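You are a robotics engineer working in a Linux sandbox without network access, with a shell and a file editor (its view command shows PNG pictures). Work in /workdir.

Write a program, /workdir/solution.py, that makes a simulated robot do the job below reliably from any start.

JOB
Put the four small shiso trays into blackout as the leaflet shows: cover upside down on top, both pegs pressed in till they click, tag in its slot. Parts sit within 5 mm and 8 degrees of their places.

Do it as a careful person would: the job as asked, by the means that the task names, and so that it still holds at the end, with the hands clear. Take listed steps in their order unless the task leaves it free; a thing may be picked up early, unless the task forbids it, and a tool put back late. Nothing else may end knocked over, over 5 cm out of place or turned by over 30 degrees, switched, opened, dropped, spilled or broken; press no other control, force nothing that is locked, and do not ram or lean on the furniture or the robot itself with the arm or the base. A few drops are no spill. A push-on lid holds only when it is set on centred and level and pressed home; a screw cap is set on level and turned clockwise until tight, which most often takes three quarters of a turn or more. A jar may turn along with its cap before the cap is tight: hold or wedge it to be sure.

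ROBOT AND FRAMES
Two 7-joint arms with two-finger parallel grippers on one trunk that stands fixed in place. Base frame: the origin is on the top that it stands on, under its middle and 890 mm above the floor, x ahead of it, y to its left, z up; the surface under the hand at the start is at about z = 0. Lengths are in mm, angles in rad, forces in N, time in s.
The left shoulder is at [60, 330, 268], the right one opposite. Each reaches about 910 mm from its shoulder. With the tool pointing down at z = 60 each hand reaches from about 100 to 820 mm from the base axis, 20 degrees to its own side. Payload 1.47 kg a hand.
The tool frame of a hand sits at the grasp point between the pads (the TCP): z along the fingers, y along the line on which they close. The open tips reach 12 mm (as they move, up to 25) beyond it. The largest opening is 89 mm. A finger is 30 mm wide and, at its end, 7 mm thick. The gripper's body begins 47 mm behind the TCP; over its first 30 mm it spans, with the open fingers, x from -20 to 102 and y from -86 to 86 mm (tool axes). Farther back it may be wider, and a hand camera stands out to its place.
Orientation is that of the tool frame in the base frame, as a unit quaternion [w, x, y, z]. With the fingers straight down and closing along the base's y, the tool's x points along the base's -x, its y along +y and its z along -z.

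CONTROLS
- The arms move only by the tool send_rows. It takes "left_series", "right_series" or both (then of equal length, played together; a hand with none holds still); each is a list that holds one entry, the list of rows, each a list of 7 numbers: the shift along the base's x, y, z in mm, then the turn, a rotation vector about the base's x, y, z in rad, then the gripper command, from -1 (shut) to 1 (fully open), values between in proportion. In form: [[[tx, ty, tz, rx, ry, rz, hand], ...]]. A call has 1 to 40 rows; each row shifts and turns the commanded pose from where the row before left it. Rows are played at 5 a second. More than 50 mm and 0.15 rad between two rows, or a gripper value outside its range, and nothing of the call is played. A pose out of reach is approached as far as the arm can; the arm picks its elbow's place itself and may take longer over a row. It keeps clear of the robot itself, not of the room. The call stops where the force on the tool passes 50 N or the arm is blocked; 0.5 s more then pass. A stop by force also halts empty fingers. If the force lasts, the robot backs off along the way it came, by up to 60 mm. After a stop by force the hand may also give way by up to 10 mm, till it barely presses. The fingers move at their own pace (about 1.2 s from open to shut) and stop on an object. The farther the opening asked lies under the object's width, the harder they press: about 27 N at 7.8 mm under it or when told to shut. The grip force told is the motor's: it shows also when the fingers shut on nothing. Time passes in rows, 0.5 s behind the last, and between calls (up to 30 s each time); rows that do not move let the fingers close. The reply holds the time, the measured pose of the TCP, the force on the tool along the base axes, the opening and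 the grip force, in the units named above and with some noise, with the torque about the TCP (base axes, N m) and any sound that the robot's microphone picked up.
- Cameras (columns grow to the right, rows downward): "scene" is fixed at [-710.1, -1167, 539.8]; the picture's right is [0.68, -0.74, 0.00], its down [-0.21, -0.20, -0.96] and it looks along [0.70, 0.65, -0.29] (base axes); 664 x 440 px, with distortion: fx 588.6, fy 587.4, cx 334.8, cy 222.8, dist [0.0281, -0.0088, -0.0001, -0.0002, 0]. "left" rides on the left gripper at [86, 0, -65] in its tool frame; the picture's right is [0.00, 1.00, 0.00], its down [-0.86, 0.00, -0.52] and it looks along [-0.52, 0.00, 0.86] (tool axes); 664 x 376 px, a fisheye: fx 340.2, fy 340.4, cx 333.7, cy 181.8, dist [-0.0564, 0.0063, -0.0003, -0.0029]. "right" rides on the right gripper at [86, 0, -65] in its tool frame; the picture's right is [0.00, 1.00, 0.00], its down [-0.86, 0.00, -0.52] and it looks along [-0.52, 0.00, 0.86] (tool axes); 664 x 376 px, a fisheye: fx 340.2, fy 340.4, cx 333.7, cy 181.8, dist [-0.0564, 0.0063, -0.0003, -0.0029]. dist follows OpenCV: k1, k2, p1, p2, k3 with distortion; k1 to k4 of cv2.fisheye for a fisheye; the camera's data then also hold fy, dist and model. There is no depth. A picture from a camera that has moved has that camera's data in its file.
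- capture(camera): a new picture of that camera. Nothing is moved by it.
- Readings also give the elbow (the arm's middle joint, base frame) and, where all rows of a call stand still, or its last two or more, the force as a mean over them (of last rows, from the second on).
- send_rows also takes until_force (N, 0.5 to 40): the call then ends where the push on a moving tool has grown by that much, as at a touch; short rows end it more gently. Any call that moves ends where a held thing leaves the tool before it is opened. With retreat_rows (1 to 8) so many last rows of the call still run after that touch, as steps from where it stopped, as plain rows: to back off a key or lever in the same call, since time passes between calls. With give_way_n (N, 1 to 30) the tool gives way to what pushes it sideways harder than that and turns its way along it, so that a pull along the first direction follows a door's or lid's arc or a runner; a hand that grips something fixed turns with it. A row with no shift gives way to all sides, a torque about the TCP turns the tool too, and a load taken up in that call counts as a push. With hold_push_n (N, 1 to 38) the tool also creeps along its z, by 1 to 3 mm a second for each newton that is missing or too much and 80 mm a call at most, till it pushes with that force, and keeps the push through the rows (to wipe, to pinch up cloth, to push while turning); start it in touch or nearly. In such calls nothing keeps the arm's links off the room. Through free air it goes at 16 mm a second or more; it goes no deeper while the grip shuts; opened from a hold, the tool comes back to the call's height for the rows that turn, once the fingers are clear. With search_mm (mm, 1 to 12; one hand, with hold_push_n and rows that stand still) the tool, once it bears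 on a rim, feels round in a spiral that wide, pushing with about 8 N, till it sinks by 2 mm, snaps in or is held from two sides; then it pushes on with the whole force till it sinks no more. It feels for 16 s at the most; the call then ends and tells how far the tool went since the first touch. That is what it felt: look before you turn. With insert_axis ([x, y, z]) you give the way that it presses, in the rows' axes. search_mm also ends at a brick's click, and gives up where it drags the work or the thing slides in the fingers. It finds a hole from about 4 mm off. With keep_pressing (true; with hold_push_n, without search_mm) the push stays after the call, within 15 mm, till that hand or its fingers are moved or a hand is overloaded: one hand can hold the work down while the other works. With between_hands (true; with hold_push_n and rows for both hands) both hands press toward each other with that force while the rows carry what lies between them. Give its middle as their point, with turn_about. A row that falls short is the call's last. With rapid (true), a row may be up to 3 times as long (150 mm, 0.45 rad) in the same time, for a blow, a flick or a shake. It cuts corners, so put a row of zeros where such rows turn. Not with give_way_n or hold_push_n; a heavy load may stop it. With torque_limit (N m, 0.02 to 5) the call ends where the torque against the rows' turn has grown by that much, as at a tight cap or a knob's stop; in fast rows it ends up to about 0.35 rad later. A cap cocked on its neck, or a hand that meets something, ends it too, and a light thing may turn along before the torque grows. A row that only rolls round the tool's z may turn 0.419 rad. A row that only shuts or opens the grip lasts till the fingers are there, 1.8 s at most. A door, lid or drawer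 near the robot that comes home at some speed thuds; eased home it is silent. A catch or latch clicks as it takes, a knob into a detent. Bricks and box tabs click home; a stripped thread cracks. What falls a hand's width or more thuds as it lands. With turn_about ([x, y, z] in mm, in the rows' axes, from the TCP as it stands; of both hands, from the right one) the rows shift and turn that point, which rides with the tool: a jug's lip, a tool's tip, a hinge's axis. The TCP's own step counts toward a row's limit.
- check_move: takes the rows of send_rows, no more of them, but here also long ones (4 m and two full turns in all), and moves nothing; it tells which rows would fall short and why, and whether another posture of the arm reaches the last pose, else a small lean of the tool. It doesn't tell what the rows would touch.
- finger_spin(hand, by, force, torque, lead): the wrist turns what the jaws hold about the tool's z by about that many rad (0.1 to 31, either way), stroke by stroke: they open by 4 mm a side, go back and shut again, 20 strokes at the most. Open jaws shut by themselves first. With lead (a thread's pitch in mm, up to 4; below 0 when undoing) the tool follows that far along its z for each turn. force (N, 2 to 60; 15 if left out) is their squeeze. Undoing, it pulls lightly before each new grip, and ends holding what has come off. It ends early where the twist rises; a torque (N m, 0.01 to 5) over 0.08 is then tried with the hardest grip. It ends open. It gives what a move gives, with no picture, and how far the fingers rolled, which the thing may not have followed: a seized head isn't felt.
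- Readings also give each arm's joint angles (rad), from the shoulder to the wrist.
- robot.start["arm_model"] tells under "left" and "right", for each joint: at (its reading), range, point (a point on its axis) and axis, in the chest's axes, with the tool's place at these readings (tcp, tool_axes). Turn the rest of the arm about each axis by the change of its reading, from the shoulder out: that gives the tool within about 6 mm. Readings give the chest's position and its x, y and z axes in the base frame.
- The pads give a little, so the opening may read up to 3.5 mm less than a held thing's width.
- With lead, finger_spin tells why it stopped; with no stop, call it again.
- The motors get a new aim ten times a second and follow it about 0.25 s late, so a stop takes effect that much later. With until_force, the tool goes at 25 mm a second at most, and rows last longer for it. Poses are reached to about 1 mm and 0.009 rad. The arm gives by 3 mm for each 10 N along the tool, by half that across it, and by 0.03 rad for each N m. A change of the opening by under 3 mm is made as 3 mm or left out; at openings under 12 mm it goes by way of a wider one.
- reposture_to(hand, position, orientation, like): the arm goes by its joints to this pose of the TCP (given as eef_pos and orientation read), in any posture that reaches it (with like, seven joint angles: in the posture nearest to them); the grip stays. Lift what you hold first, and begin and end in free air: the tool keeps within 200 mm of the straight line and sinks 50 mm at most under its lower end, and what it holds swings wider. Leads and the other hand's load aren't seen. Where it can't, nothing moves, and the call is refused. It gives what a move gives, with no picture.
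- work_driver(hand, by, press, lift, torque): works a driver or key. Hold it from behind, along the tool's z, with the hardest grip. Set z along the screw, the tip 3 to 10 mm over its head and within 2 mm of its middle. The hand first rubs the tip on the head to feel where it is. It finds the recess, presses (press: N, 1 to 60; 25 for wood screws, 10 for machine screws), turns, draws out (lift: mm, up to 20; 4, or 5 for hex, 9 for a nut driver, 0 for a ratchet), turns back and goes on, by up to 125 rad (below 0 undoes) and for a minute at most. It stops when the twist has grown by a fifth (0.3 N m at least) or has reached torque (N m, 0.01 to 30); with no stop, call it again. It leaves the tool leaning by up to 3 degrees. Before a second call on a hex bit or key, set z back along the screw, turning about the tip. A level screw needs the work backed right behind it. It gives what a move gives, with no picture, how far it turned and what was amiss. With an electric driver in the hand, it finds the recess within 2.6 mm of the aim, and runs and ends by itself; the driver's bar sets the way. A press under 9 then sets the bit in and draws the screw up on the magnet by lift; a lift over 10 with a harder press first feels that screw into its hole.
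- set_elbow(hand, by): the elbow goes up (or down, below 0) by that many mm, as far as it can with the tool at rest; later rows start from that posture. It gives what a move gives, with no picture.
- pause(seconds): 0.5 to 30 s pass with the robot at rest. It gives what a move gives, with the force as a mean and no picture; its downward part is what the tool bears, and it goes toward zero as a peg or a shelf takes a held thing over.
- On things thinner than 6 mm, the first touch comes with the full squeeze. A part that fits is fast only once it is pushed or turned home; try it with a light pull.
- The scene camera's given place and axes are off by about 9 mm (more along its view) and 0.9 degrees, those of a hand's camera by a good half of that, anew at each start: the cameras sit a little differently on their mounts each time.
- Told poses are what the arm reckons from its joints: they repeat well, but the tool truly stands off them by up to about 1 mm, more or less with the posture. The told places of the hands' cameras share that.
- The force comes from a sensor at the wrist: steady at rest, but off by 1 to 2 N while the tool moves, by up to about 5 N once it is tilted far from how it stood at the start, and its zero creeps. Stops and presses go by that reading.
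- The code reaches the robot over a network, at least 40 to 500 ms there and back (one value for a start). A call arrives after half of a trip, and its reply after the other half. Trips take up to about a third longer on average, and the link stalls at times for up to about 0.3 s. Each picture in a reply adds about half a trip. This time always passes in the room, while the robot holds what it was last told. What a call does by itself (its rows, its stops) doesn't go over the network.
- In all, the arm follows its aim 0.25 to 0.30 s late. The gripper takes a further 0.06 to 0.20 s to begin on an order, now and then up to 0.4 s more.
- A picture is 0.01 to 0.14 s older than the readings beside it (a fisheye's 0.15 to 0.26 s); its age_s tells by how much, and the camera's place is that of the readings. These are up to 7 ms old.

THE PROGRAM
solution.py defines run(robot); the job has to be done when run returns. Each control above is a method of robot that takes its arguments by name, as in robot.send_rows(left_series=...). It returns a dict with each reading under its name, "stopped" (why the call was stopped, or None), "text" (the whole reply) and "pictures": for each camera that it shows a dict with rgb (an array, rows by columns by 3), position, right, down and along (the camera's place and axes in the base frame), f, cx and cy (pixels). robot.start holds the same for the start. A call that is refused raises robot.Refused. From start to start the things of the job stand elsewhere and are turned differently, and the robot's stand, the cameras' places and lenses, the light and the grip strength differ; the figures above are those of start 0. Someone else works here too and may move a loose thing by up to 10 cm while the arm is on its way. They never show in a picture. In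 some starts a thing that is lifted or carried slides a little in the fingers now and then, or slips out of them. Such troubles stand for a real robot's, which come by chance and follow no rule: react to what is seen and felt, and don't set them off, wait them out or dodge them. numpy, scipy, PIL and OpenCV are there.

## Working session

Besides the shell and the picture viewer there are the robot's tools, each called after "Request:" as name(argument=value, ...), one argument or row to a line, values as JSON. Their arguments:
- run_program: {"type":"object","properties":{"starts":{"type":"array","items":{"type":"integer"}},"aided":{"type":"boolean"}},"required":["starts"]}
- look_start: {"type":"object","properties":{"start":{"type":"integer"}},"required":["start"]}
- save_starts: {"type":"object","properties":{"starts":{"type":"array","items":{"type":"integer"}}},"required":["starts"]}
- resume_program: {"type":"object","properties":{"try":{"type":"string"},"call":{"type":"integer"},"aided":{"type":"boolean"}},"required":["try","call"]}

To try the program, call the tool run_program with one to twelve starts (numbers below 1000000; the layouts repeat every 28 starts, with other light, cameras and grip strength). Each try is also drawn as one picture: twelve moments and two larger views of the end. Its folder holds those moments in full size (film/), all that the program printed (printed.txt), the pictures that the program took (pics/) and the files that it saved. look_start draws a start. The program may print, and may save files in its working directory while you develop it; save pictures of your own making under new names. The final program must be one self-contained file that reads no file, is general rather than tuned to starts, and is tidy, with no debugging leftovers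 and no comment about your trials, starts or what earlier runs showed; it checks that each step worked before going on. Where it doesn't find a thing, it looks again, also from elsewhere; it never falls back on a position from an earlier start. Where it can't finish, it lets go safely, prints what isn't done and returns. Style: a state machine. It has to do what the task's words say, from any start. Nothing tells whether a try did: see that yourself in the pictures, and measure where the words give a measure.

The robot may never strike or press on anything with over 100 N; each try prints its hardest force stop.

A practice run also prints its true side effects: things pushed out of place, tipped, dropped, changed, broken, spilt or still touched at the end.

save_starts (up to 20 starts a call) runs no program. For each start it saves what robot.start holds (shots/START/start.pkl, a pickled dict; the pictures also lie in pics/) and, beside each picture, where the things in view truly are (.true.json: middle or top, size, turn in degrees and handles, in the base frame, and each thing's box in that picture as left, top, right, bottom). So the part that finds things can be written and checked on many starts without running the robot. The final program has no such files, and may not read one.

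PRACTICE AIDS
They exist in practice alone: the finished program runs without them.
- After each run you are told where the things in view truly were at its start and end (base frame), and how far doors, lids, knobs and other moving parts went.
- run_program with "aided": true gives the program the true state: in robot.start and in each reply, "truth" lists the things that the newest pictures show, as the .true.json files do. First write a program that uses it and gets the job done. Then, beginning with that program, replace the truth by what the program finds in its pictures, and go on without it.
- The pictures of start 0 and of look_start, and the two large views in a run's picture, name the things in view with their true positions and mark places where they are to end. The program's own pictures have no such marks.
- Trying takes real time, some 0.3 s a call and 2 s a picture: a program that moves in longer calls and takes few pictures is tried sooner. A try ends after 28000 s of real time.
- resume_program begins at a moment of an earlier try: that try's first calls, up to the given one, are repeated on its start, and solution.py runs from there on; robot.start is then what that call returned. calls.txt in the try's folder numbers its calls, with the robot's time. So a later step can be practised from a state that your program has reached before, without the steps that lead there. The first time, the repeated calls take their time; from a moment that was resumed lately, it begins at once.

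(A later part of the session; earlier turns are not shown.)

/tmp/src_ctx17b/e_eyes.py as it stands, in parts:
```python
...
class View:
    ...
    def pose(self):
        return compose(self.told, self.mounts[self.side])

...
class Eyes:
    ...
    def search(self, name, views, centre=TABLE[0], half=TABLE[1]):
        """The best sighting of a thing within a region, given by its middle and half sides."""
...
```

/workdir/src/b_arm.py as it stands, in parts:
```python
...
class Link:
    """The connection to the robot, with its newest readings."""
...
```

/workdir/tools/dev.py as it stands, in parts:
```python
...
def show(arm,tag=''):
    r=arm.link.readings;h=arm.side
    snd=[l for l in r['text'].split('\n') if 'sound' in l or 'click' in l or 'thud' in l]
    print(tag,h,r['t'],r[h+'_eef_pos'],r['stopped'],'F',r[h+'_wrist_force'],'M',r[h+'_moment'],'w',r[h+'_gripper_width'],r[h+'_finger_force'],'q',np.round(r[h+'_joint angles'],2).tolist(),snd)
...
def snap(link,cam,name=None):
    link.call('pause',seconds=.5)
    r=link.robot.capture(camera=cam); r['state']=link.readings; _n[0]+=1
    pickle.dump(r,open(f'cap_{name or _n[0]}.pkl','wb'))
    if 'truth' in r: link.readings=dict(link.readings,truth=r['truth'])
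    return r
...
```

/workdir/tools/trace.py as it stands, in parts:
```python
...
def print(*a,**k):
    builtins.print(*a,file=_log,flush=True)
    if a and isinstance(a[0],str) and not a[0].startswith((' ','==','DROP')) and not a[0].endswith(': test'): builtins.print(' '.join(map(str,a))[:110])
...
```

```bash
cd /workdir; ls runs/075_start168/pics | grep png | tail -22 | tr '\n' ' '; echo; tail -175 runs/075_start168/calls.txt | awk '{printf "%s %s %s;",$1,$2,substr($4,1,4)}'; python3 - <<'EOF'
from PIL import Image, ImageDraw
import glob
fs=sorted(glob.glob('/workdir/runs/075_start168/pics/*.png'))[-15:-3]
m=Image.new('RGB',(3*531,4*300))
for i,f in enumerate(fs):
    im=Image.open(f).resize((531,300)); ImageDraw.Draw(im).text((5,5),f.split('/')[-1],fill=(255,255,0)); m.paste(im,((i%3)*531,(i//3)*300))
m.save('/tmp/m168.png')
EOF
```

```text
435_right.png 447_left.png 469_right.png 477_right.png 494_right.png 501_right.png 513_right.png 527_right.png 538_right.png 545_right.png 551_right.png 560_left.png 570_right.png 576_right.png 585_left.png 591_left.png 596_left.png 603_left.png 608_left.png 614_left.png 620_left.png 625_left.png 
399 653.2 paus;400 653.3 capt;401 656.0 repo;402 657.3 repo;403 658.6 repo;404 660.4 send;405 661.6 repo;406 662.9 repo;407 664.1 repo;408 665.4 send;409 667.0 send;410 668.2 send;411 671.0 send;412 672.2 send;413 673.4 send;414 674.7 send;415 675.9 send;416 677.1 send;417 678.6 send;418 679.8 send;419 681.5 send;420 682.5 paus;421 682.6 capt;422 685.9 repo;423 687.9 send;424 690.4 repo;425 692.2 repo;426 694.7 repo;427 696.0 send;428 697.0 paus;429 697.2 capt;430 698.6 send;431 701.3 send;432 702.5 send;433 703.7 send;434 705.6 send;435 707.2 send;436 708.9 send;437 710.7 send;438 712.5 repo;439 715.2 repo;440 716.8 send;441 719.0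 send;442 720.7 send;443 722.3 send;444 723.4 paus;445 723.5 capt;446 724.9 repo;447 726.5 send;448 728.4 repo;449 730.2 repo;450 731.4 send;451 732.5 paus;452 732.6 capt;453 734.0 send;454 736.5 send;455 737.7 send;456 738.9 send;457 740.8 send;458 742.6 send;459 744.2 send;460 746.0 send;461 748.0 repo;462 749.8 repo;463 750.9 paus;464 751.0 capt;465 754.5 send;466 756.2 send;467 757.4 send;468 758.7 send;469 760.3 send;470 761.7 send;471 763.0 send;472 764.2 send;473 766.2 send;474 768.0 send;475 769.7 send;476 770.8 paus;477 770.9 capt;478 773.9 repo;479 775.8 send;480 777.0 repo;481 778.1 repo;482 779.7 send;483 781.0 send;484 782.9 send;485 784.2 send;486 785.8 send;487 786.9 paus;488 787.0 capt;489 790.7 repo;490 793.1 send;491 794.5 repo;492 795.7 send;493 796.8 paus;494 796.9 capt;495 799.1 repo;496 800.6 repo;497 802.0 repo;498 803.4 repo;499 804.5 paus;500 804.6 capt;501 808.4 repo;502 809.9 repo;503 812.1 repo;504 813.4 repo;505 814.7 repo;506 816.7 repo;507 818.7 send;508 819.8 paus;509 819.9 capt;510 825.1 repo;511 827.2 repo;512 829.3 repo;513 831.0 repo;514 832.6 repo;515 835.1 repo;516 837.1 send;517 838.2 paus;518 838.3 capt;519 844.0 repo;520 845.9 repo;521 847.7 repo;522 848.9 send;523 850.0 paus;524 850.1 capt;525 856.9 repo;526 858.3 repo;527 859.6 repo;528 860.9 repo;529 862.1 repo;530 864.1 repo;531 866.2 send;532 867.2 paus;533 867.4 capt;534 869.7 send;535 870.8 repo;536 872.0 repo;537 873.4 repo;538 874.5 paus;539 874.5 capt;540 876.0 send;541 877.2 repo;542 878.3 repo;543 879.4 paus;544 879.5 capt;545 880.9 send;546 882.0 repo;547 883.1 repo;548 884.4 send;549 885.5 paus;550 885.6 capt;551 887.0 send;552 888.1 repo;553 889.4 send;554 890.4 paus;555 890.5 capt;556 892.0 send;557 893.1 repo;558 894.3 repo;559 895.5 send;560 896.6 paus;561 896.7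 capt;562 898.2 send;563 899.2 repo;564 900.3 repo;565 901.5 send;566 902.6 paus;567 902.7 capt;568 904.1 send;569 905.2 repo;570 906.1 repo;571 907.2 paus;572 907.3 capt;573 908.7 send;
```

View /tmp/m168.png

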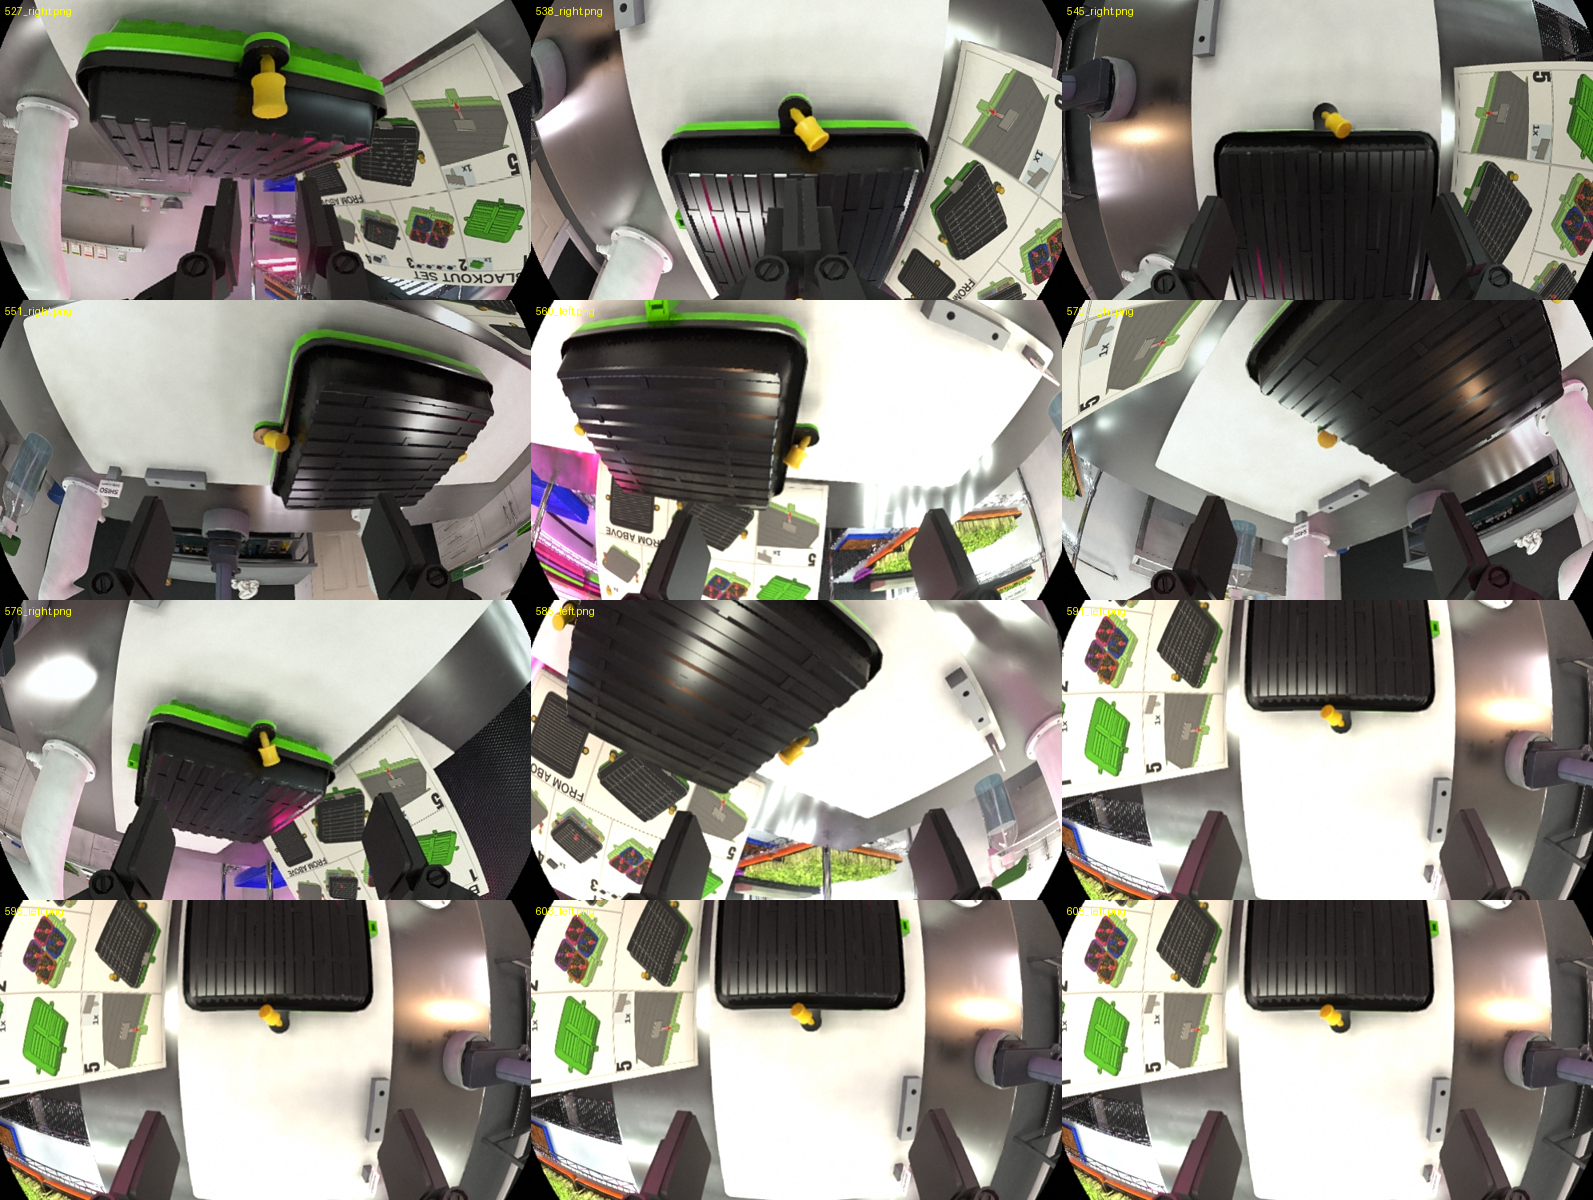

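```bash
cd /workdir; cat > /tmp/exp_look.py <<'EOF'
def run(robot):
    link=Link(robot)
    show(link.arms['right'],'right'); print(link.arms['right'].pose[1][:,2], [l for l in robot.start['text'].split('\n') if not l.startswith(('left','right','chest'))])
    for cam in ('right',):
        r=snap(link,cam,cam)
        for t in r.get('truth',[]):
            if 'cover' in t['name'] or 'peg' in t['name'] or 'water' in t['name']: print(cam,t['name'],t['centre'],t.get('yaw'),t.get('tilt'),t.get('foot_top_z'))
EOF
tools/mk.sh /tmp/exp_look.py; sed -n 255,510p src/e_eyes.py; sed -n 1,140p src/c_parts.py
```

```text
        return room.ravel()[np.ravel_multi_index(cells.T, room.shape, mode="clip")].mean(0)

    odds = room.ravel().astype(float) ** 2 + 1e-9
    positions = low + CELL * np.column_stack(np.unravel_index(rng.choice(room.size, 20000, p=odds / odds.sum()), room.shape))
    rotations = Rotation.random(len(positions), rng)
    best = np.argsort(darkness(outside) / 2 - darkness(inside))[:60]
    for spread in np.geomspace(25, 3, 10):
        kin, strays = np.repeat(best, 80), rng.normal(0, spread, (2, 60 * 80, 3))
        strays[:, ::80] = 0
        positions, rotations = positions[kin] + strays[0], Rotation.from_rotvec(strays[1] / 120) * rotations[kin]
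        scores = darkness(inside) - darkness(outside) / 2
        best = sorted(np.arange(0, len(kin), 80) + scores.reshape(60, 80).argmax(1), key=lambda k: -scores[k])
    found = []
    for pose in zip(positions[best], rotations[best].as_matrix()):
        if all(np.linalg.norm(pose[0] - other[0]) > 20 or np.abs(pose[1].T @ other[1]).max(0).min() < 0.97 for other in found):
            found.append(pose)
    return [compose(pose, level(Z * TRAY_DEPTH / 2, 0)) for pose in found[:count]]


def find_print(view, pose, half, step):
    """Seeks the tag's print `half` mm around a pose, in the plane of the face that is turned to the camera.

    Gives how well the lines and their letters match, over how many pixels, and the pose. Some grain keeps blank areas from matching."""
    position, axes = pose if (view.pose[0] - pose[0]) @ pose[1][:, 0] > 0 else spun(pose, np.pi)
    middle, pad = position + axes @ PLATE_MIDDLE, int(half / step)
    strides = view.project(middle + axes.T[1:]) - view.project(middle)
    blur = np.clip(0.7 / np.linalg.norm(strides, axis=1), 0.55, 4) / step
    model = cv2.GaussianBlur(lettering(step), None, blur[0], sigmaY=blur[1])
    downs, rights = ((np.arange(-pad, n + pad) - (n - 1) / 2) * step for n in model.shape)
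    flat = view.sample(view.paleness, middle - downs[:, None, None] * axes[:, 2] + rights[:, None] * axes[:, 1]) + GRAIN[:len(downs), :len(rights)]
    letters = [image - cv2.blur(image, (int(9 / step), 1)) for image in (flat, model)]
    scores = (cv2.matchTemplate(flat, model, cv2.TM_CCOEFF_NORMED) + cv2.matchTemplate(*letters, cv2.TM_CCOEFF_NORMED)) / 2
    _, score, _, (right, down) = cv2.minMaxLoc(scores)
    area = abs(np.linalg.det(strides)) * model.size * step ** 2
    return score * area / (area + 40), area, shifted(pose, axes @ vec(0, right - pad, pad - down) * step)


def ink_spots(view, mask, centre, half, count):
    """Points a little over the top behind which a view shows fine dark marks on white."""
    paper = cv2.morphologyEx(view.rgb, cv2.MORPH_CLOSE, np.ones((7, 7)))
    ink = np.minimum(1 - view.rgb[..., 1] / (paper[..., 1] + 0.01), 0.3) * likeness("white", paper) * cv2.erode(mask, None, iterations=4)
    grid = np.stack(np.meshgrid(*(np.arange(c - h, c + h, 4) for c, h in zip(centre, half)), [40.0], indexing="ij"), -1)[:, :, 0]
    density, found = view.sample(cv2.GaussianBlur(ink, None, 6), grid), []
    while len(found) < count and density.max() > 0.02:
        found.append(grid[np.unravel_index(density.argmax(), density.shape)])
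        density[np.linalg.norm(grid - found[-1], axis=2) < 30] = 0
    return found


# For each kind: the grid step of a search, and the turn after which the outline is about the same.
SEARCH = {"board": (6, np.pi), "leaflet": (10, 2 * np.pi), "bottle": (5, 2 * np.pi), "tray": (6, np.pi / 2), "cover": (6, np.pi / 2),
          "pot": (4, np.pi / 2), "peg": (2.5, 2 * np.pi)}
# The ways in which a kind may lie or stand, the usual one first.
STANCES = {"board": [level([0, 0, 8], 0)], "leaflet": [level([0, 0, 0], 0)], "bottle": [level([0, 0, 0], 0)], "tray": [level([0, 0, 48], 0)],
           "cover": [level([0, 0, 48], 0), (Z * 8, TURNED_OVER[1]), (Z * 48, TURNED_OVER[1])], "pot": [level([0, 0, 8], 0), level([0, 0, 45], 0)],
           "peg": [(Z * 17, LYING), level([0, 0, 29], 0), (Z * 26, TURNED_OVER[1]), level([0, 0, 58], 0), (Z * 97, LYING), (Z * 106, TURNED_OVER[1])],
           "tag": [LYING, *(turn(X * angle * DEG) for angle in (0, 90, -90, 180))]}
TABLE, CELL = (vec(330, 0), vec(330, 850)), 12
WIDE, NARROW = (12, 7, 4, 2.5, 2), (4, 2.5, 2)
SLIDES = [vec(x, 0, z) for x, z in ((0, 0), (6, 0), (-6, 0), (0, 6), (0, -6))]
# The least merit of a sighting that is believed, for each kind, and of one that needs no second thought.
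FAIR, GOOD = {"board": 0.35, "leaflet": 0.4, "bottle": 0.4, "tray": 0.45, "cover": 0.3, "pot": 0.45, "peg": 0.5, "tag": 0.55}, 0.7
# So many points of its outline have to show before a large thing is believed to lie far from its last place.
LEAP_HITS = {"tray": 50, "cover": 100}
Sighting = collections.namedtuple("Sighting", "pose hits count")


def merit(sighting):
    return sighting.hits / (sighting.count + 8)


def worth(sighting):
    return sighting.hits * merit(sighting)


class Eyes:
    """Finds the things in the pictures of the hands' cameras and keeps the scene up to date."""

    def __init__(self, link, scene):
        self.link, self.scene = link, scene
        self.mounts = dict.fromkeys(SIDES, level([0, 0, 0], 0))

    def picture(self, arm):
        self.link.rest()
        return View(self.link.robot.capture(camera=arm.side)["pictures"][arm.side], arm, self.mounts)

    def fit(self, name, views, pose, firmness, reaches):
        trial = Scene(self.scene, **{name: pose})
        adjust(trial, views, {name: (pose, firmness)}, reaches)
        return Sighting(trial[name], *support(trial, views, name))

    def flat(self, name, pose):
        """The stiffness of a thing that lies flat."""
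        if kind(name) in SMALL:
            return stiffness((1, 1, 4), (1, 1, 1)) if stands(pose) and pose[0][2] > 45 else stiffness((8, 8, 0.05), (0.15, 0.15, 24))
        return stiffness((8, 8, 0.02), (0.02, 0.02, 4))

    def sight(self, name, views, pose, reaches=WIDE):
        """Fits a thing near a pose: as lying flat or, if that fits much better, as tilted."""
        if name == "tag":
            return self.sight_tag(views, pose)
        rest = self.scene.resting(name, pose)
        flat = self.fit(name, views, rest, self.flat(name, rest), reaches)
        if merit(flat) > 0.8 or kind(name) not in ("pot", "cover", "peg"):
            return flat
        lean = 15 if kind(name) == "peg" else 5
        tilted = self.fit(name, views, pose if apart(pose, rest) > 3 else flat.pose, stiffness((8, 8, 5), (lean,) * 3), reaches)
        if name in PEGS and leans(tilted.pose):
            tilted = tilted._replace(pose=spun(tilted.pose, bearing(tilted.pose[1][2])))
        return tilted if merit(tilted) > 1.1 * merit(flat) + 0.02 else flat

    def sight_tag(self, views, pose):
        """Fits the tag's print near a pose, in the views that show its face."""
        views = [view for view in views if view.shows(self.scene, "tag", plate(pose)) and find_print(view, pose, 0, 1)[1] > 150]
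        if not views:
            return Sighting(pose, 0, 0)
        view = max(views, key=lambda view: find_print(view, pose, 12, 1)[0])
        rest = self.on_ray(view, find_print(view, pose, 12, 1)[2])

        def moved(twist):
            axes = turn(twist[3:] / 25) @ rest[1]
            return tag_at(plate(rest) + twist[:3], axes)

        def cost(twist):
            matches = [find_print(view, moved(twist), 0, 0.5)[0] for view in views]
            return 0.01 * np.log1p(twist[2:5] @ twist[2:5]) - np.sum(np.maximum(matches, 0) ** 2)

        best = moved(minimize(cost, np.zeros(6), method="Nelder-Mead", options={"initial_simplex": np.eye(7, 6) * 1.5, "xatol": 0.1}).x)
        return Sighting(best, 100 * max(find_print(view, best, 0, 0.5)[0] for view in views), 92)

    def on_ray(self, view, pose):
        """The resting pose in which the tag shows at the same place in a view."""
        for _ in range(2):
            rest = self.scene.resting("tag", pose)
            pose = tag_at(view.behind(plate(pose), plate(rest)[2]), rest[1])
        return pose

    def search_tag(self, views, centre, half):
        """Sightings of the tag in its holder, in or on its slot and in each stance wherever there is ink."""
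        matches = []
        for view in views:
            spots = ink_spots(view, view.unexplained(self.scene, "tag"), centre, half, 5)
            for spot, z, stance, yaw in itertools.product(spots, (25, 110), STANCES["tag"], np.arange(0, 360, 12) * DEG):
                axes = turn(Z * yaw) @ stance
                if axes[:, 0] @ unit(view.pose[0] - spot) > 0.2:
                    matches.append(find_print(view, self.on_ray(view, tag_at(view.behind(spot, z), axes)), 10, 1))
        poses = [pose for _, _, pose in sorted(matches, key=lambda match: -match[0])[:4]]
        return [self.sight_tag(views, pose) for pose in (self.scene.holder(), self.scene.slot(), self.scene.prop(), *poses)]

    def search_tilted(self, scene, views, centre, half):
        """Sightings of the cover wherever it leans, with either side up and its ears either way."""
        loose, over = stiffness((20, 20, 20), (12, 12, 12)), (Z * -TRAY_DEPTH, TURNED_OVER[1])
        firsts = [self.fit("cover", views, pose, loose, (24, 16, 10, 6, 4)) for pose in dark_slabs(scene, views, vec(*centre), vec(*half), 8)]
        return [self.fit("cover", views, spun(pose, quarter), loose, (16, *WIDE)) for first in sorted(firsts, key=worth)[-2:]
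                for pose in (first.pose, compose(first.pose, over)) for quarter in (0, 90 * DEG)]

    def search(self, name, views, centre=TABLE[0], half=TABLE[1]):
        """The best sighting of a thing within a region, given by its middle and half sides."""
        others = Scene({other: pose for other, pose in self.scene.items() if other != name})
        found = [Sighting(None, 0, 0)]
        if not views:
            return found[0]
        if name == "tag":
            return max(found + self.search_tag(views, centre, half), key=merit)
        if name in self.scene:
            found.append(self.sight(name, views, self.scene[name]))
        for stance in STANCES[kind(name)]:
            for pose in peaks(others, views, name, stance, centre, half, 4 if kind(name) in ("peg", "board", "bottle") else 2):
                rest = others.resting(name, pose)
                first = self.fit(name, views, rest, self.flat(name, rest), WIDE[:3])
                turns = np.arange(0, 2 * np.pi - 0.1, SEARCH[kind(name)][1]) if kind(name) != "pot" and merit(first) > 0.25 else [0]
                found += [self.sight(name, views, (first.pose[0], turn(Z * angle) @ first.pose[1]), WIDE[1:]) for angle in turns]
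            twins = [pose[0] for other, pose in others.items() if kind(other) == kind(name) == "peg"]
            found = [seen for seen in found if not seen.pose or all(np.linalg.norm(seen.pose[0] - twin) > 14 for twin in twins)]
            if merit(max(found, key=worth)) > GOOD + 0.05:
                break
        if name == "cover" and len(views) > 2 and merit(max(found, key=worth)) < GOOD:
            found += [self.sight(name, views, max(self.search_tilted(others, views, centre, half), key=worth).pose, NARROW)]
        return max(found, key=worth)

    def accept(self, name, sighting):
        """Enters a sighting in the scene if it is believable, and tells whether it is."""
        if merit(sighting) < FAIR[kind(name)]:
            return False
        self.scene[name] = sighting.pose
        return True

    def follow(self, name, view):
        """Measures a thing anew if it is in view; tells whether it has kept track.

        It takes clear signs to give up the place at which the thing was last seen."""
        pose, seen = self.scene[name], self.glance(name, view)
        if seen.count < 15:
            return True
        rivals = (lambda: self.sight(name, [view], pose), lambda: self.search(name, [view], pose[0][:2], (130, 130)))
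        for rival in rivals if name in PARTS else ():
            if merit(seen) < GOOD:
                other = rival()
                if worth(other) > 1.3 * worth(seen) + 5 and merit(other) > FAIR[kind(name)]:
                    leap = np.linalg.norm(other.pose[0] - pose[0]) > 25
                    seen = seen if leap and other.hits < LEAP_HITS.get(name, 0) else other
        quarters = np.round(bearing(pose[1][:, 0] @ seen.pose[1]) / (90 * DEG))
        if quarters and name in ("tray", "cover"):
            seen = self.sight(name, [view], spun(seen.pose, quarters * 90 * DEG), NARROW)
        return self.accept(name, seen) or merit(seen) > FAIR[kind(name)] / 2

    def glance(self, name, view):
        """The best sighting of a thing very near its last place; from above, the tag shows its edge against a block that it stands in."""
        pose = self.scene[name]
        if name != "tag":
            return self.fit(name, [view], pose, self.flat(name, pose) + STEADY, NARROW)
        if place := self.scene.socket(pose):
            edge = self.fit(name, [view], place, stiffness((1, 0.3, 0.3), (0.3, 1, 1), place[1]), NARROW)
            return Sighting(place, min(edge.hits, 15) * 5, 92 if edge.count > 12 else 0)
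        return self.sight_tag([view], pose)

    def follow_held(self, name, view, axes):
        """Measures how a part lies between fingers with these axes."""
        if name != "tag":
            fits = [self.fit(name, [view], shifted(self.scene[name], axes @ slide), stiffness((2, 0.7, 2), (1.5, 6, 1.5), axes), WIDE) for slide in SLIDES]
            seen = max(fits, key=lambda seen: merit(seen) + 0.1 * (seen is fits[0]))
            if merit(seen) > FAIR[kind(name)] / 2:
                self.scene[name] = seen.pose

    def review(self, arm, names, held):
        """Takes a picture, measures the held part and the named things and checks the other parts; returns those that it misses."""
        view = self.picture(arm)
        if held:
            self.follow_held(held, view, arm.pose[1])
        missed = {name for name in names if not self.follow(name, view)}
        others = {name: self.glance(name, view) for name in self.scene if name in PARTS and name not in (*names, held, "tag")}
        return missed | {name for name, seen in others.items() if seen.count > 60 and merit(seen) < 0.15}

    def discover(self, names, views):
        """Seeks things all over the top; returns those that it does not find."""
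        for name in names:
            if not self.accept(name, self.search(name, views)):
                self.scene.pop(name, None)
        return [name for name in names if name not in self.scene]

    def calibrate(self, views):
        """Fits the cameras' mounts together with the large things that are known."""
        beliefs = {}
        for name in ("board", "tray", "cover", *SEATS):
            if name in self.scene:
                pose, rest = self.scene[name], self.scene.resting(name, self.scene[name])
                beliefs[name] = (rest, self.flat(name, rest)) if apart(pose, rest) < 2.5 else (pose, stiffness((8, 8, 3), (3, 3, 8)))
        adjust(self.scene, views, beliefs, WIDE, calibrate=True)

    def survey(self, views):
        """Finds the large things, first roughly, which tells how the cameras sit; returns those that it does not find."""
        for name in ("tray", *SEATS, "board"):
            if pose := self.search(name, views).pose:
                self.scene[name] = pose
        self.calibrate(views)
        return self.discover(("tray", "cover", "board", *SEATS, "leaflet", "bottle"), views)


# ---------------------------------------------------------------- the parts
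# Watering tray ("tray") and cover: origin in the middle of the rim plane, z out of the open side,
# ears along y; the tray's slot lies toward +x. Small tray ("pot"): origin under its middle.
# Peg: origin under the head, z toward the head's top. Tag: origin at the stem's end, x across the plate.

BOARD_TOP = 8.0
TRAY_DEPTH, EAR_END, EAR_WIDTH, EAR_THICK, HOLE, SLOT = 40.0, 147.0, 25.5, 6.0, 134.0, 131.0
SEATS = {"orange": (1, -1), "blue": (1, 1), "purple": (-1, -1), "pink": (-1, 1)}
SEAT_OFFSET, SEAT_DEPTH = 54.8, 34.0
PEGS = ("peg 1", "peg 2")
PARTS = ("tray", *SEATS, "cover", *PEGS, "tag")
PIVOT, EAR_REACH = vec(0, HOLE, -EAR_THICK / 2), 8.0
KNOB_WIDTH, HEAD_WIDTH, HEAD_LENGTH, SHANK_LENGTH, PEG_PROUD = 18.0, 18.0, 18.0, 18.0, 8.0
TAG_WIDTH, TAG_THICK, STEM_WIDTH, STEM_LENGTH, PLATE_MIDDLE = 46.0, 3.0, 9.5, 22.5, vec(1.5, 0, 36)
TURNED_OVER, LYING = (np.zeros(3), np.diag([-1.0, 1.0, -1.0])), np.column_stack([Z, -Y, X])
HEAD_MIDDLE = Z * HEAD_LENGTH / 2
TAG_CORNERS = [vec(0, y, z) for y in (-23, 0, 23) for z in (STEM_LENGTH, 50)] + [Z * 0]

COVER_SPHERES = np.array([(x, y, -20, 22) for x in np.linspace(-98, 98, 6) for y in np.linspace(-98, 98, 6)]
                         + [(0, HOLE, -3, 13), (0, -HOLE, -3, 13)])
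POT_SPHERES = np.array([(x, y, 20, 20) for x in (-35, 0, 35) for y in (-35, 0, 35)], float)
PEG_SPHERES = np.array([(0, 0, -12, 6.0), (0, 0, 9, 9)])
TAG_SPHERES = np.array([(0, 0, 5, 5), (0, -14, 36, 10), (0, 14, 36, 10)], float)


def placed(spheres, pose):
    return np.column_stack([spheres[:, :3] @ pose[1].T + pose[0], spheres[:, 3]])


def spun(pose, angle):
    """The pose turned about its own z."""
    return pose[0], pose[1] @ turn(Z * angle)


def fingers_at(tip, along, closing, width):
    """The tool pose that has the finger tips at a point when they are `width` apart."""
    return tip - along * tip_length(width), tool_axes(along, closing)


def ear_grasp(angle, sign, reach=EAR_REACH, offset=6.0):
    """Across the round ear at +y; set off the middle of the pads, it lets the cover turn from 35 to -90 degrees.

    At 0 the fingers point along the ear; at positive angles the wrist is on the open side."""
    along, across = -Y * np.cos(angle) - Z * np.sin(angle), Z * np.cos(angle) - Y * np.sin(angle)
    return fingers_at(PIVOT + along * reach + across * offset, along, X * sign, EAR_WIDTH)


def knob_grasp(tilt, sign):
    along = -Z * np.cos(tilt) - X * np.sin(tilt)
    return fingers_at(Z * 56 + along * (8 - 10 * np.sin(tilt)), along, Y * sign, KNOB_WIDTH)


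def corner_grasp(corner, tilt, closing, width):
    """Fingers that lean by `tilt` toward +x, with the lower corner of their ends at a point."""
    along, across = -Z * np.cos(tilt) - X * np.sin(tilt), X * np.cos(tilt) - Z * np.sin(tilt)
    return fingers_at(corner - across * 15, along, closing, width)


def standing_peg_grasp(tilt, sign):
    return corner_grasp(vec(np.interp(tilt / DEG, [0, 45], [15, 5]), 0, 2.5), tilt, Y * sign, HEAD_WIDTH)


def lying_peg_grasp(tilt, sign):
    """Across the head of a peg whose x points up, with the fingers clear of the top under it."""
    return corner_grasp(vec(30 * np.cos(tilt) - 7.2, 0, np.interp(tilt / DEG, [32, 45], [10.5, 13]) - 30 * np.sin(tilt)), tilt, Y * sign, HEAD_WIDTH)


def peg_outline(angle):
    """How far a lying peg reaches either way along a level line at `angle` to its cross direction."""
    reach = np.array([(y, z) for y in (-9, 9) for z in (0, HEAD_LENGTH)] + [(0, -SHANK_LENGTH)]) @ vec(np.cos(angle), np.sin(angle))
    return reach.min(), reach.max()


def peg_pinch(angle, offset, tilt, sign, height):
    """Fingers that close on a lying peg along such a line; `offset` sets them off sideways from the middle of its head."""
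    closing, side = Y * np.cos(angle) + Z * np.sin(angle), Z * np.cos(angle) - Y * np.sin(angle)
    middle = closing * np.mean(peg_outline(angle)) + side * (side @ HEAD_MIDDLE)
    ground = middle - X * HEAD_WIDTH / 2, np.column_stack([-side, closing, X])
    return compose(ground, corner_grasp(vec(15 - tilt / DEG / 3 + offset, 0, height), tilt, Y * sign, HEAD_WIDTH))


def peg_lean(peg):
    """By how much a peg's point is raised from lying."""
    return -np.arcsin(np.clip(peg[1][2, 2], -1, 1))


def leaning(angle):
    """The turn about the middle of its head that raises the point of a lying peg."""
    return HEAD_MIDDLE - turn(-Y * angle) @ HEAD_MIDDLE, turn(-Y * angle)


def tips_on(point, tilt, spin):
    """Shut fingers that lean by `tilt` toward +x, turned about their length by `spin`, with their lowest edge at a point."""
    axes = turn(Y * tilt) @ pointing_down(spin)
    return point - axes @ vec(*np.sign(axes[2, :2].round(3)) * [-15, -7], tip_length(0)), axes


def standing_tag_grasp(tilt, sign):
    """On the upper half of the plate, which stands clear of the cover's skirt."""
    corner = vec(np.interp(tilt / DEG, [0, 20, 62], [15, 10, -5]), 0, 37.5)
    return compose(level([0, 0, 0], 90 * DEG), corner_grasp(corner, tilt, Y * sign, 3))


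def lying_tag_grasp(tilt, sign, height=37, width=TAG_WIDTH):
    """Across a tag whose x points up, with the fingers leaning toward its upper end, or away from that if `tilt` is negative."""
    ground = spun((vec(-TAG_THICK / 2, 0, height), LYING), np.pi * (tilt < 0))
    return compose(ground, corner_grasp(vec(0 if tilt else 15, 0, 0.2), abs(tilt), Y * sign, width))


def face_grasp(angle, sign):
    """On the faces of the tag's plate, from any side."""
    along = Y * np.cos(angle) + Z * np.sin(angle)
    return fingers_at(Z * PLATE_MIDDLE[2] - along * 5 * abs(along[1]), along, X * sign, TAG_THICK)


def raised(pivot, facing, angle, roll=0.0):
    """The cover held at `pivot`, turned by `angle` from open side up; half way its open side looks toward `facing`."""
    ear = -facing * np.cos(angle) + Z * np.sin(angle)
    normal = facing * np.sin(angle) + Z * np.cos(angle)
    axes = np.column_stack([np.cross(ear, normal), ear, normal]) @ turn(Y * roll)
    return pivot - axes @ PIVOT, axes


def stands(pose):
    return pose[1][2, 2] > 0.5


def leans(pose):
    return abs(pose[1][2, 2]) < np.cos(6 * DEG)


def lies(pose):
    """Whether a peg or the tag lies flat, which is with its x up."""
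    return pose[1][2, 0] > 0.7


def plate(tag):
    return tag[0] + tag[1][:, 2] * PLATE_MIDDLE[2]
```

Request:
resume_program(
  try="075_start168",
  call=473,
  aided=true,
)

```text
start 168: the program ran to its end; ended at 767 s after 2 calls; force stops 0; side effects: dark peg is still touched; picture: runs/076_start168/film.png
truly, at the start (base frame, mm): square watering tray middle [326.0, -191.0, 28.0], turned -90.0 degrees; small shiso tray middle [280.0, 184.0, 40.0], turned -91.0 degrees; small shiso tray middle [418.0, 44.0, 40.0], turned 0.0 degrees; small shiso tray middle [280.0, 44.0, 40.0], turned 91.0 degrees; small shiso tray middle [479.0, 182.0, 40.0], turned 108.0 degrees; square cover tray middle [295.0, -588.0, 28.0], turned -157.0 degrees; crop tag middle [182.0, 189.0, 37.0], turned -90.0 degrees; rim peg middle [185.0, -7.0, 17.0], turned 174.0 degrees; rim peg middle [209.0, 110.0, 17.0], turned -83.0 degrees; misting bottle trigger middle [269.0, 358.0, 184.0], turned to -0.0 degrees (shut 0.0, open 20.0); misting bottle middle [239.0, 363.0, 114.0], turned 170.0 degrees; blackout leaflet middle [595.0, -203.0, 133.0], turned -91.0 degrees; tray work board middle [319.0, -211.0, 17.0], turned -90.0 degrees
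truly, at the end (base frame, mm): square watering tray middle [326.0, -191.0, 28.0], turned -90.0 degrees; small shiso tray middle [390.0, -136.0, 46.0], turned -90.0 degrees; small shiso tray middle [280.0, -136.0, 46.0], turned 0.0 degrees; small shiso tray middle [389.0, -246.0, 46.0], turned 90.0 degrees; small shiso tray middle [279.0, -246.0, 46.0], turned 90.0 degrees; square cover tray middle [335.0, -191.0, 68.0], turned 90.0 degrees; crop tag middle [182.0, 190.0, 37.0], turned -90.0 degrees; rim peg middle [335.0, -325.0, 54.0], turned -98.0 degrees; rim peg middle [335.0, -57.0, 66.0], turned 82.0 degrees; tray work board middle [319.0, -211.0, 17.0], turned -90.0 degrees; blackout leaflet middle [595.0, -203.0, 133.0], turned -91.0 degrees; misting bottle trigger middle [269.0, 358.0, 184.0], turned to -0.0 degrees (shut 0.0, open 20.0); misting bottle middle [239.0, 363.0, 114.0], turned 170.0 degrees
truly, parts that move: misting bottle trigger turns from 0 (shut) to 20 (open) degrees: -0 at the start, -0 to -0 on the way, -0 at the end
right right 766.2 [327.5, -37.4, 82.3] stopped in row 7 (right hand): the force on the tool changed by as much as was asked; the commanded pose now lies on the row's line, as far along as the tool got F [-0.6, 0.7, -2.6] M [-0.04, -0.12, 0.03] w 17.6 27.0 q [1.25, 0.4, -0.14, 2.05, -0.49, 1.31, -0.53] []
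[ 0.24 -0.66 -0.72] ['t: 766.2', "stopped in row 7 (right hand): the force on the tool changed by as much as was asked; the commanded pose now lies on the row's line, as far along as the tool got"]
right square watering tray [326.0, -191.0, 28.0] -90.0 0 [8.0, 48.0]
right square cover tray [335.0, -191.0, 68.0] 90.0 180 [48.0, 88.0]
right rim peg [335.0, -325.0, 54.0] -98.0 0 [36.0, 72.0]
right rim peg [335.0, -57.0, 66.0] 82.0 0 [48.0, 84.0]
```

```bash
cd /workdir; cat > /tmp/pegz.py <<'EOF'
import glob,re,collections
rows=[]
for f in sorted(glob.glob('/workdir/runs/0[4-7]*/log.txt')):
    L=[l for l in open(f) if 'GLIDE' not in l]
    for i,l in enumerate(L):
        if l.startswith('== press_peg'):
            name=' '.join(l.split()[2:4])
            see=[x for x in L[max(0,i-8):i] if re.match(r'\s+see \d+\s+'+name,x)]
            if not see: continue
            s=see[-1]; z=float(re.search(r'\[[-\d.]+, [-\d.]+, ([-\d.]+)\]',s)[1]); tilt=int(re.search(r'tilt (\d+)',s)[1])
            err=re.search(r'ERR \[[-\d.]+, [-\d.]+, ([-\d.]+)\]',s)
            j=i+1
            while j<len(L) and not L[j].startswith('=='): j+=1
            snap=any('snap' in x for x in L[i:j]); pressed=j>i+1
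            rows.append((z,tilt,float(err[1]) if err else None,snap,pressed,f.split('/')[3]))
print(len(rows))
print(sorted(collections.Counter((round(r[0]),r[3]) for r in rows).items()))
for r in rows:
    if r[0]>63 or not r[3] or r[1]>6: print(r)
import numpy as np
e=np.array([r[2] for r in rows if r[2] is not None and r[3]]); print(len(e),e.mean(),e.std(),e.min(),e.max())
EOF
python3 /tmp/pegz.py; cat tools/trace_eyes.py | head -50
```

```text
191
[((17, False), 1), ((59, True), 2), ((60, True), 53), ((61, False), 3), ((61, True), 46), ((62, False), 2), ((62, True), 32), ((63, True), 20), ((64, False), 1), ((64, True), 17), ((65, True), 3), ((66, False), 1), ((66, True), 6), ((67, False), 1), ((67, True), 3)]
(64.1, 1, 2.1, False, False, '040_start36')
(63.8, 1, 2.8, True, True, '040_start37')
(63.7, 4, 2.7, True, True, '040_start38')
(66.3, 1, 5.3, True, True, '040_start39')
(63.5, 1, 2.5, True, True, '040_start39')
(66.2, 7, 5.2, True, True, '041_start40')
(63.2, 0, 3.2, True, True, '041_start40')
(65.8, 2, 4.8, True, True, '041_start41')
(63.4, 1, 2.4, True, True, '041_start42')
(64.0, 3, 3.0, True, True, '041_start42')
(64.0, 2, 2.0, True, True, '041_start43')
(63.9, 1, 1.9, True, True, '042_start44')
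(64.0, 1, 3.0, True, True, '042_start44')
(61.8, 0, 0.8, False, False, '042_start45')
(64.8, 4, 3.8, True, True, '042_start45')
(64.3, 1, 3.3, True, True, '042_start46')
(67.0, 5, 2.0, True, True, '042_start46')
(66.3, 2, 5.3, True, True, '042_start47')
(63.8, 2, 2.8, True, True, '042_start47')
(66.0, 2, 5.0, True, True, '042_start48')
(65.0, 1, 3.0, True, True, '042_start48')
(63.4, 0, 2.4, True, True, '042_start49')
(67.1, 2, 2.1, True, True, '042_start49')
(64.1, 5, 3.1, True, True, '042_start50')
(64.1, 2, 2.1, True, True, '042_start50')
(65.6, 14, 0.6, False, True, '042_start51')
(64.5, 1, 2.5, True, True, '042_start51')
(63.1, 3, 2.1, True, True, '042_start52')
(63.4, 0, 2.4, True, True, '042_start53')
(63.6, 4, 1.6, True, True, '042_start54')
(64.1, 5, 2.1, True, True, '042_start54')
(65.5, 2, 3.5, True, True, '042_start55')
(66.7, 6, 0.7, False, True, '042_start55')
(65.1, 0, 5.1, True, True, '044_start58')
(63.2, 1, 1.2, True, True, '046_start77')
(63.5, 3, 1.5, True, True, '047_start85')
(63.1, 0, 1.1, True, True, '048_start91')
(64.5, 1, 2.5, True, True, '051_start113')
(66.6, 2, None, True, True, '058_start123')
(17.0, 90, None, False, False, '058_start125')
(60.8, 10, None, False, True, '058_start125')
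(62.7, 8, None, True, True, '058_start125')
(63.3, 1, None, True, True, '058_start126')
(61.8, 1, None, False, False, '058_start129')
(61.3, 2, None, False, False, '058_start129')
(63.5, 2, None, True, True, '061_start139')
(60.9, 29, -3.1, False, False, '074_start157')
135 0.7088888888888888 1.5925970714837967 -2.3 5.3

TRUE_NAME={'tray':'watering','cover':'cover','tag':'crop tag','board':'board','pot':'shiso','peg':'rim peg','leaflet':'leaflet','bottle':'bottle'}
_caps=[0]; _ctx={}
_op=Eyes.picture
def _picture(s,arm):
    s.link.rest(); r=s.link.robot.capture(camera=arm.side); _caps[0]+=1
    pickle.dump(dict(pictures=r['pictures'],truth=r.get('truth'),state={k:v for k,v in s.link.readings.items() if k not in('truth','pictures')},names=_ctx.get('names',()),held=_ctx.get('held'),prior=dict(s.scene),asked=arm.asked,mounts=dict(s.mounts)),open(f'cap_{_caps[0]:03d}.pkl','wb'))
    _ctx['truth']=r.get('truth')
    return View(r['pictures'][arm.side],arm,s.mounts)
Eyes.picture=_picture
def _desc(s,n):
    p=s.scene[n]; out=f'{n} {p[0].round(1).tolist()} yaw {yaw_of(p)/DEG:.0f} tilt {np.arccos(np.clip(p[1][2,2],-1,1))/DEG:.0f}'
    k=kind(n); c=[t for t in _ctx.get('truth') or [] if TRUE_NAME.get(k,'?') in t['name'] and 'trigger' not in t['name']]
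    if c and k not in('leaflet','bottle','board'):
        mid=p[0]+p[1]@{'tray':vec(9,0,-20)}.get(k,Z*{'pot':31.5,'tag':25,'cover':-20}.get(k,0))
        t=min(c,key=lambda t:np.linalg.norm(t['centre']-mid)); out+=f' ERR {(mid-t["centre"]).round(1).tolist()} ttilt {t["tilt"]}'
    return out
_or=Eyes.review
def _review(s,arm,names,held):
    _ctx.update(names=names,held=held); _ctx['in']=1; before=dict(s.scene); t=time.process_time()
    missed=_or(s,arm,names,held); _ctx.update(names=(),held=None); _ctx['in']=0
    for n in s.scene:
        d=np.linalg.norm(s.scene[n][0]-before[n][0])
        if n in names or n==held or d>4 or n in missed: print(f'   see {_caps[0]}','MISSED'*(n in missed),_desc(s,n),f'moved {d:.1f}')
    if time.process_time()-t>3: print('   slow',round(time.process_time()-t,1))
    return missed
Eyes.review=_review
_oa=Eyes.accept
def _accept(s,name,seen):
    ok=_oa(s,name,seen)
    if not _ctx.get('in'): print(f'   found {_caps[0]}',ok,round(merit(seen),2),seen.count,_desc(s,name) if ok else name)
    return ok
Eyes.accept=_accept
```

```bash
cd /workdir; cp /tmp/final_v4.py solution.py; cat src/[a-y]_*.py | diff - solution.py && echo same; wc solution.py; ls src; grep -n "def press_peg" -A60 src/g_job.py
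```

```text
same
  2382  15817 126809 solution.py
a_head.py
b_arm.py
c_parts.py
d_shapes.py
e_eyes.py
f_plans.py
g_job.py
276:    def press_peg(self):
277-        name, end = self.part, self.set_in.pop(self.part)
278-        if self.scene.peg_in(self.scene.hole(end)) != name or self.scene.misfit(end) > 7:
279-            return self.choose
280-        plan = self.enter(self.planner.press(name, end))
281-        arm, home = plan.arm, plan.path[1]
282-        arm.move(shifted(home, Z * 18), step=20, within=0.5)
283-        touched = arm.feel(shifted(home, -Z * 3), 3, step=1.5)
284-        proud = arm.pose[0][2] - home[0][2]
285-        if touched and (proud < 2.5 or proud < 11 and arm.press(24)):
286-            self.done.add(name)
287-            self.scene[name] = self.scene.hole(end)
288-        self.release()
289-        self.look(arm, "cover", "tray", name)
290-        return self.choose
291-
292-    def insert_tag(self):
293-        """Lets the tag into the tray's slot, or into its holder on the way there."""
294-        place = self.fetch()
295-        arm, home = place.arm, self.aim(place, 1, "tray", "board")
296-        self.seek(shifted(home, Z * STEM_LENGTH), STEM_LENGTH + 1, [self.scene["tag"][1] @ hop for hop in SLOT_HOPS])
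297-        if arm.pose[0][2] > home[0][2] + 2:
298-            arm.feel(at_height(arm.pose, home[0][2] - 1), 8, step=1.5)
299-        self.scene["tag"] = self.scene.resting("tag", self.scene["tag"])
300-        self.release()
301-        self.look(arm, "tray", "tag")
302-        return self.judge(self.scene.tagged())
303-
304-    def check_all(self):
305-        scene = self.scene
306-        self.examine("cover", "tray", *PEGS, slants=ASLANT)
307-        in_place = {scene.peg_in(scene.hole(1)), scene.peg_in(scene.hole(-1)), scene.tagged() and "tag"} - self.lost
308-        self.done -= {*PEGS, "tag"} - in_place
309-        return self.judge(scene.covered(5) and self.done >= {"tag", *PEGS})
310-
311-    def recover(self):
312-        """Puts back what is held, draws the hand away and looks for the part again."""
313-        self.let_go()
314-        if "survey" in self.done and self.part not in self.lost:
315-            self.examine(self.part if self.part in self.scene else "tray")
316-        return self.choose
317-
318-    def finish(self):
319-        for arm in self.planner.arms:
320-            self.park(arm)
321-        print("The blackout set is complete.")
322-
323-    def give_up(self):
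324-        print("Not done:", ", ".join(name for name in (*SEATS, "cover", *PEGS, "tag") if name not in self.done) or "the last check")
325-        self.let_go()
326-
327-    # ------------------------------------------------------------ moves that the states share
328-
329-    def judge(self, worked):
330-        if worked and self.part not in self.lost:
331-            self.done.add(self.part)
332-        return self.choose
333-
334-    def note_drop(self):
335-        """The part that left the fingers is to be sought under the hand."""
336-        pose = compose(self.plan.arm.pose, inverse(self.grasp))
```

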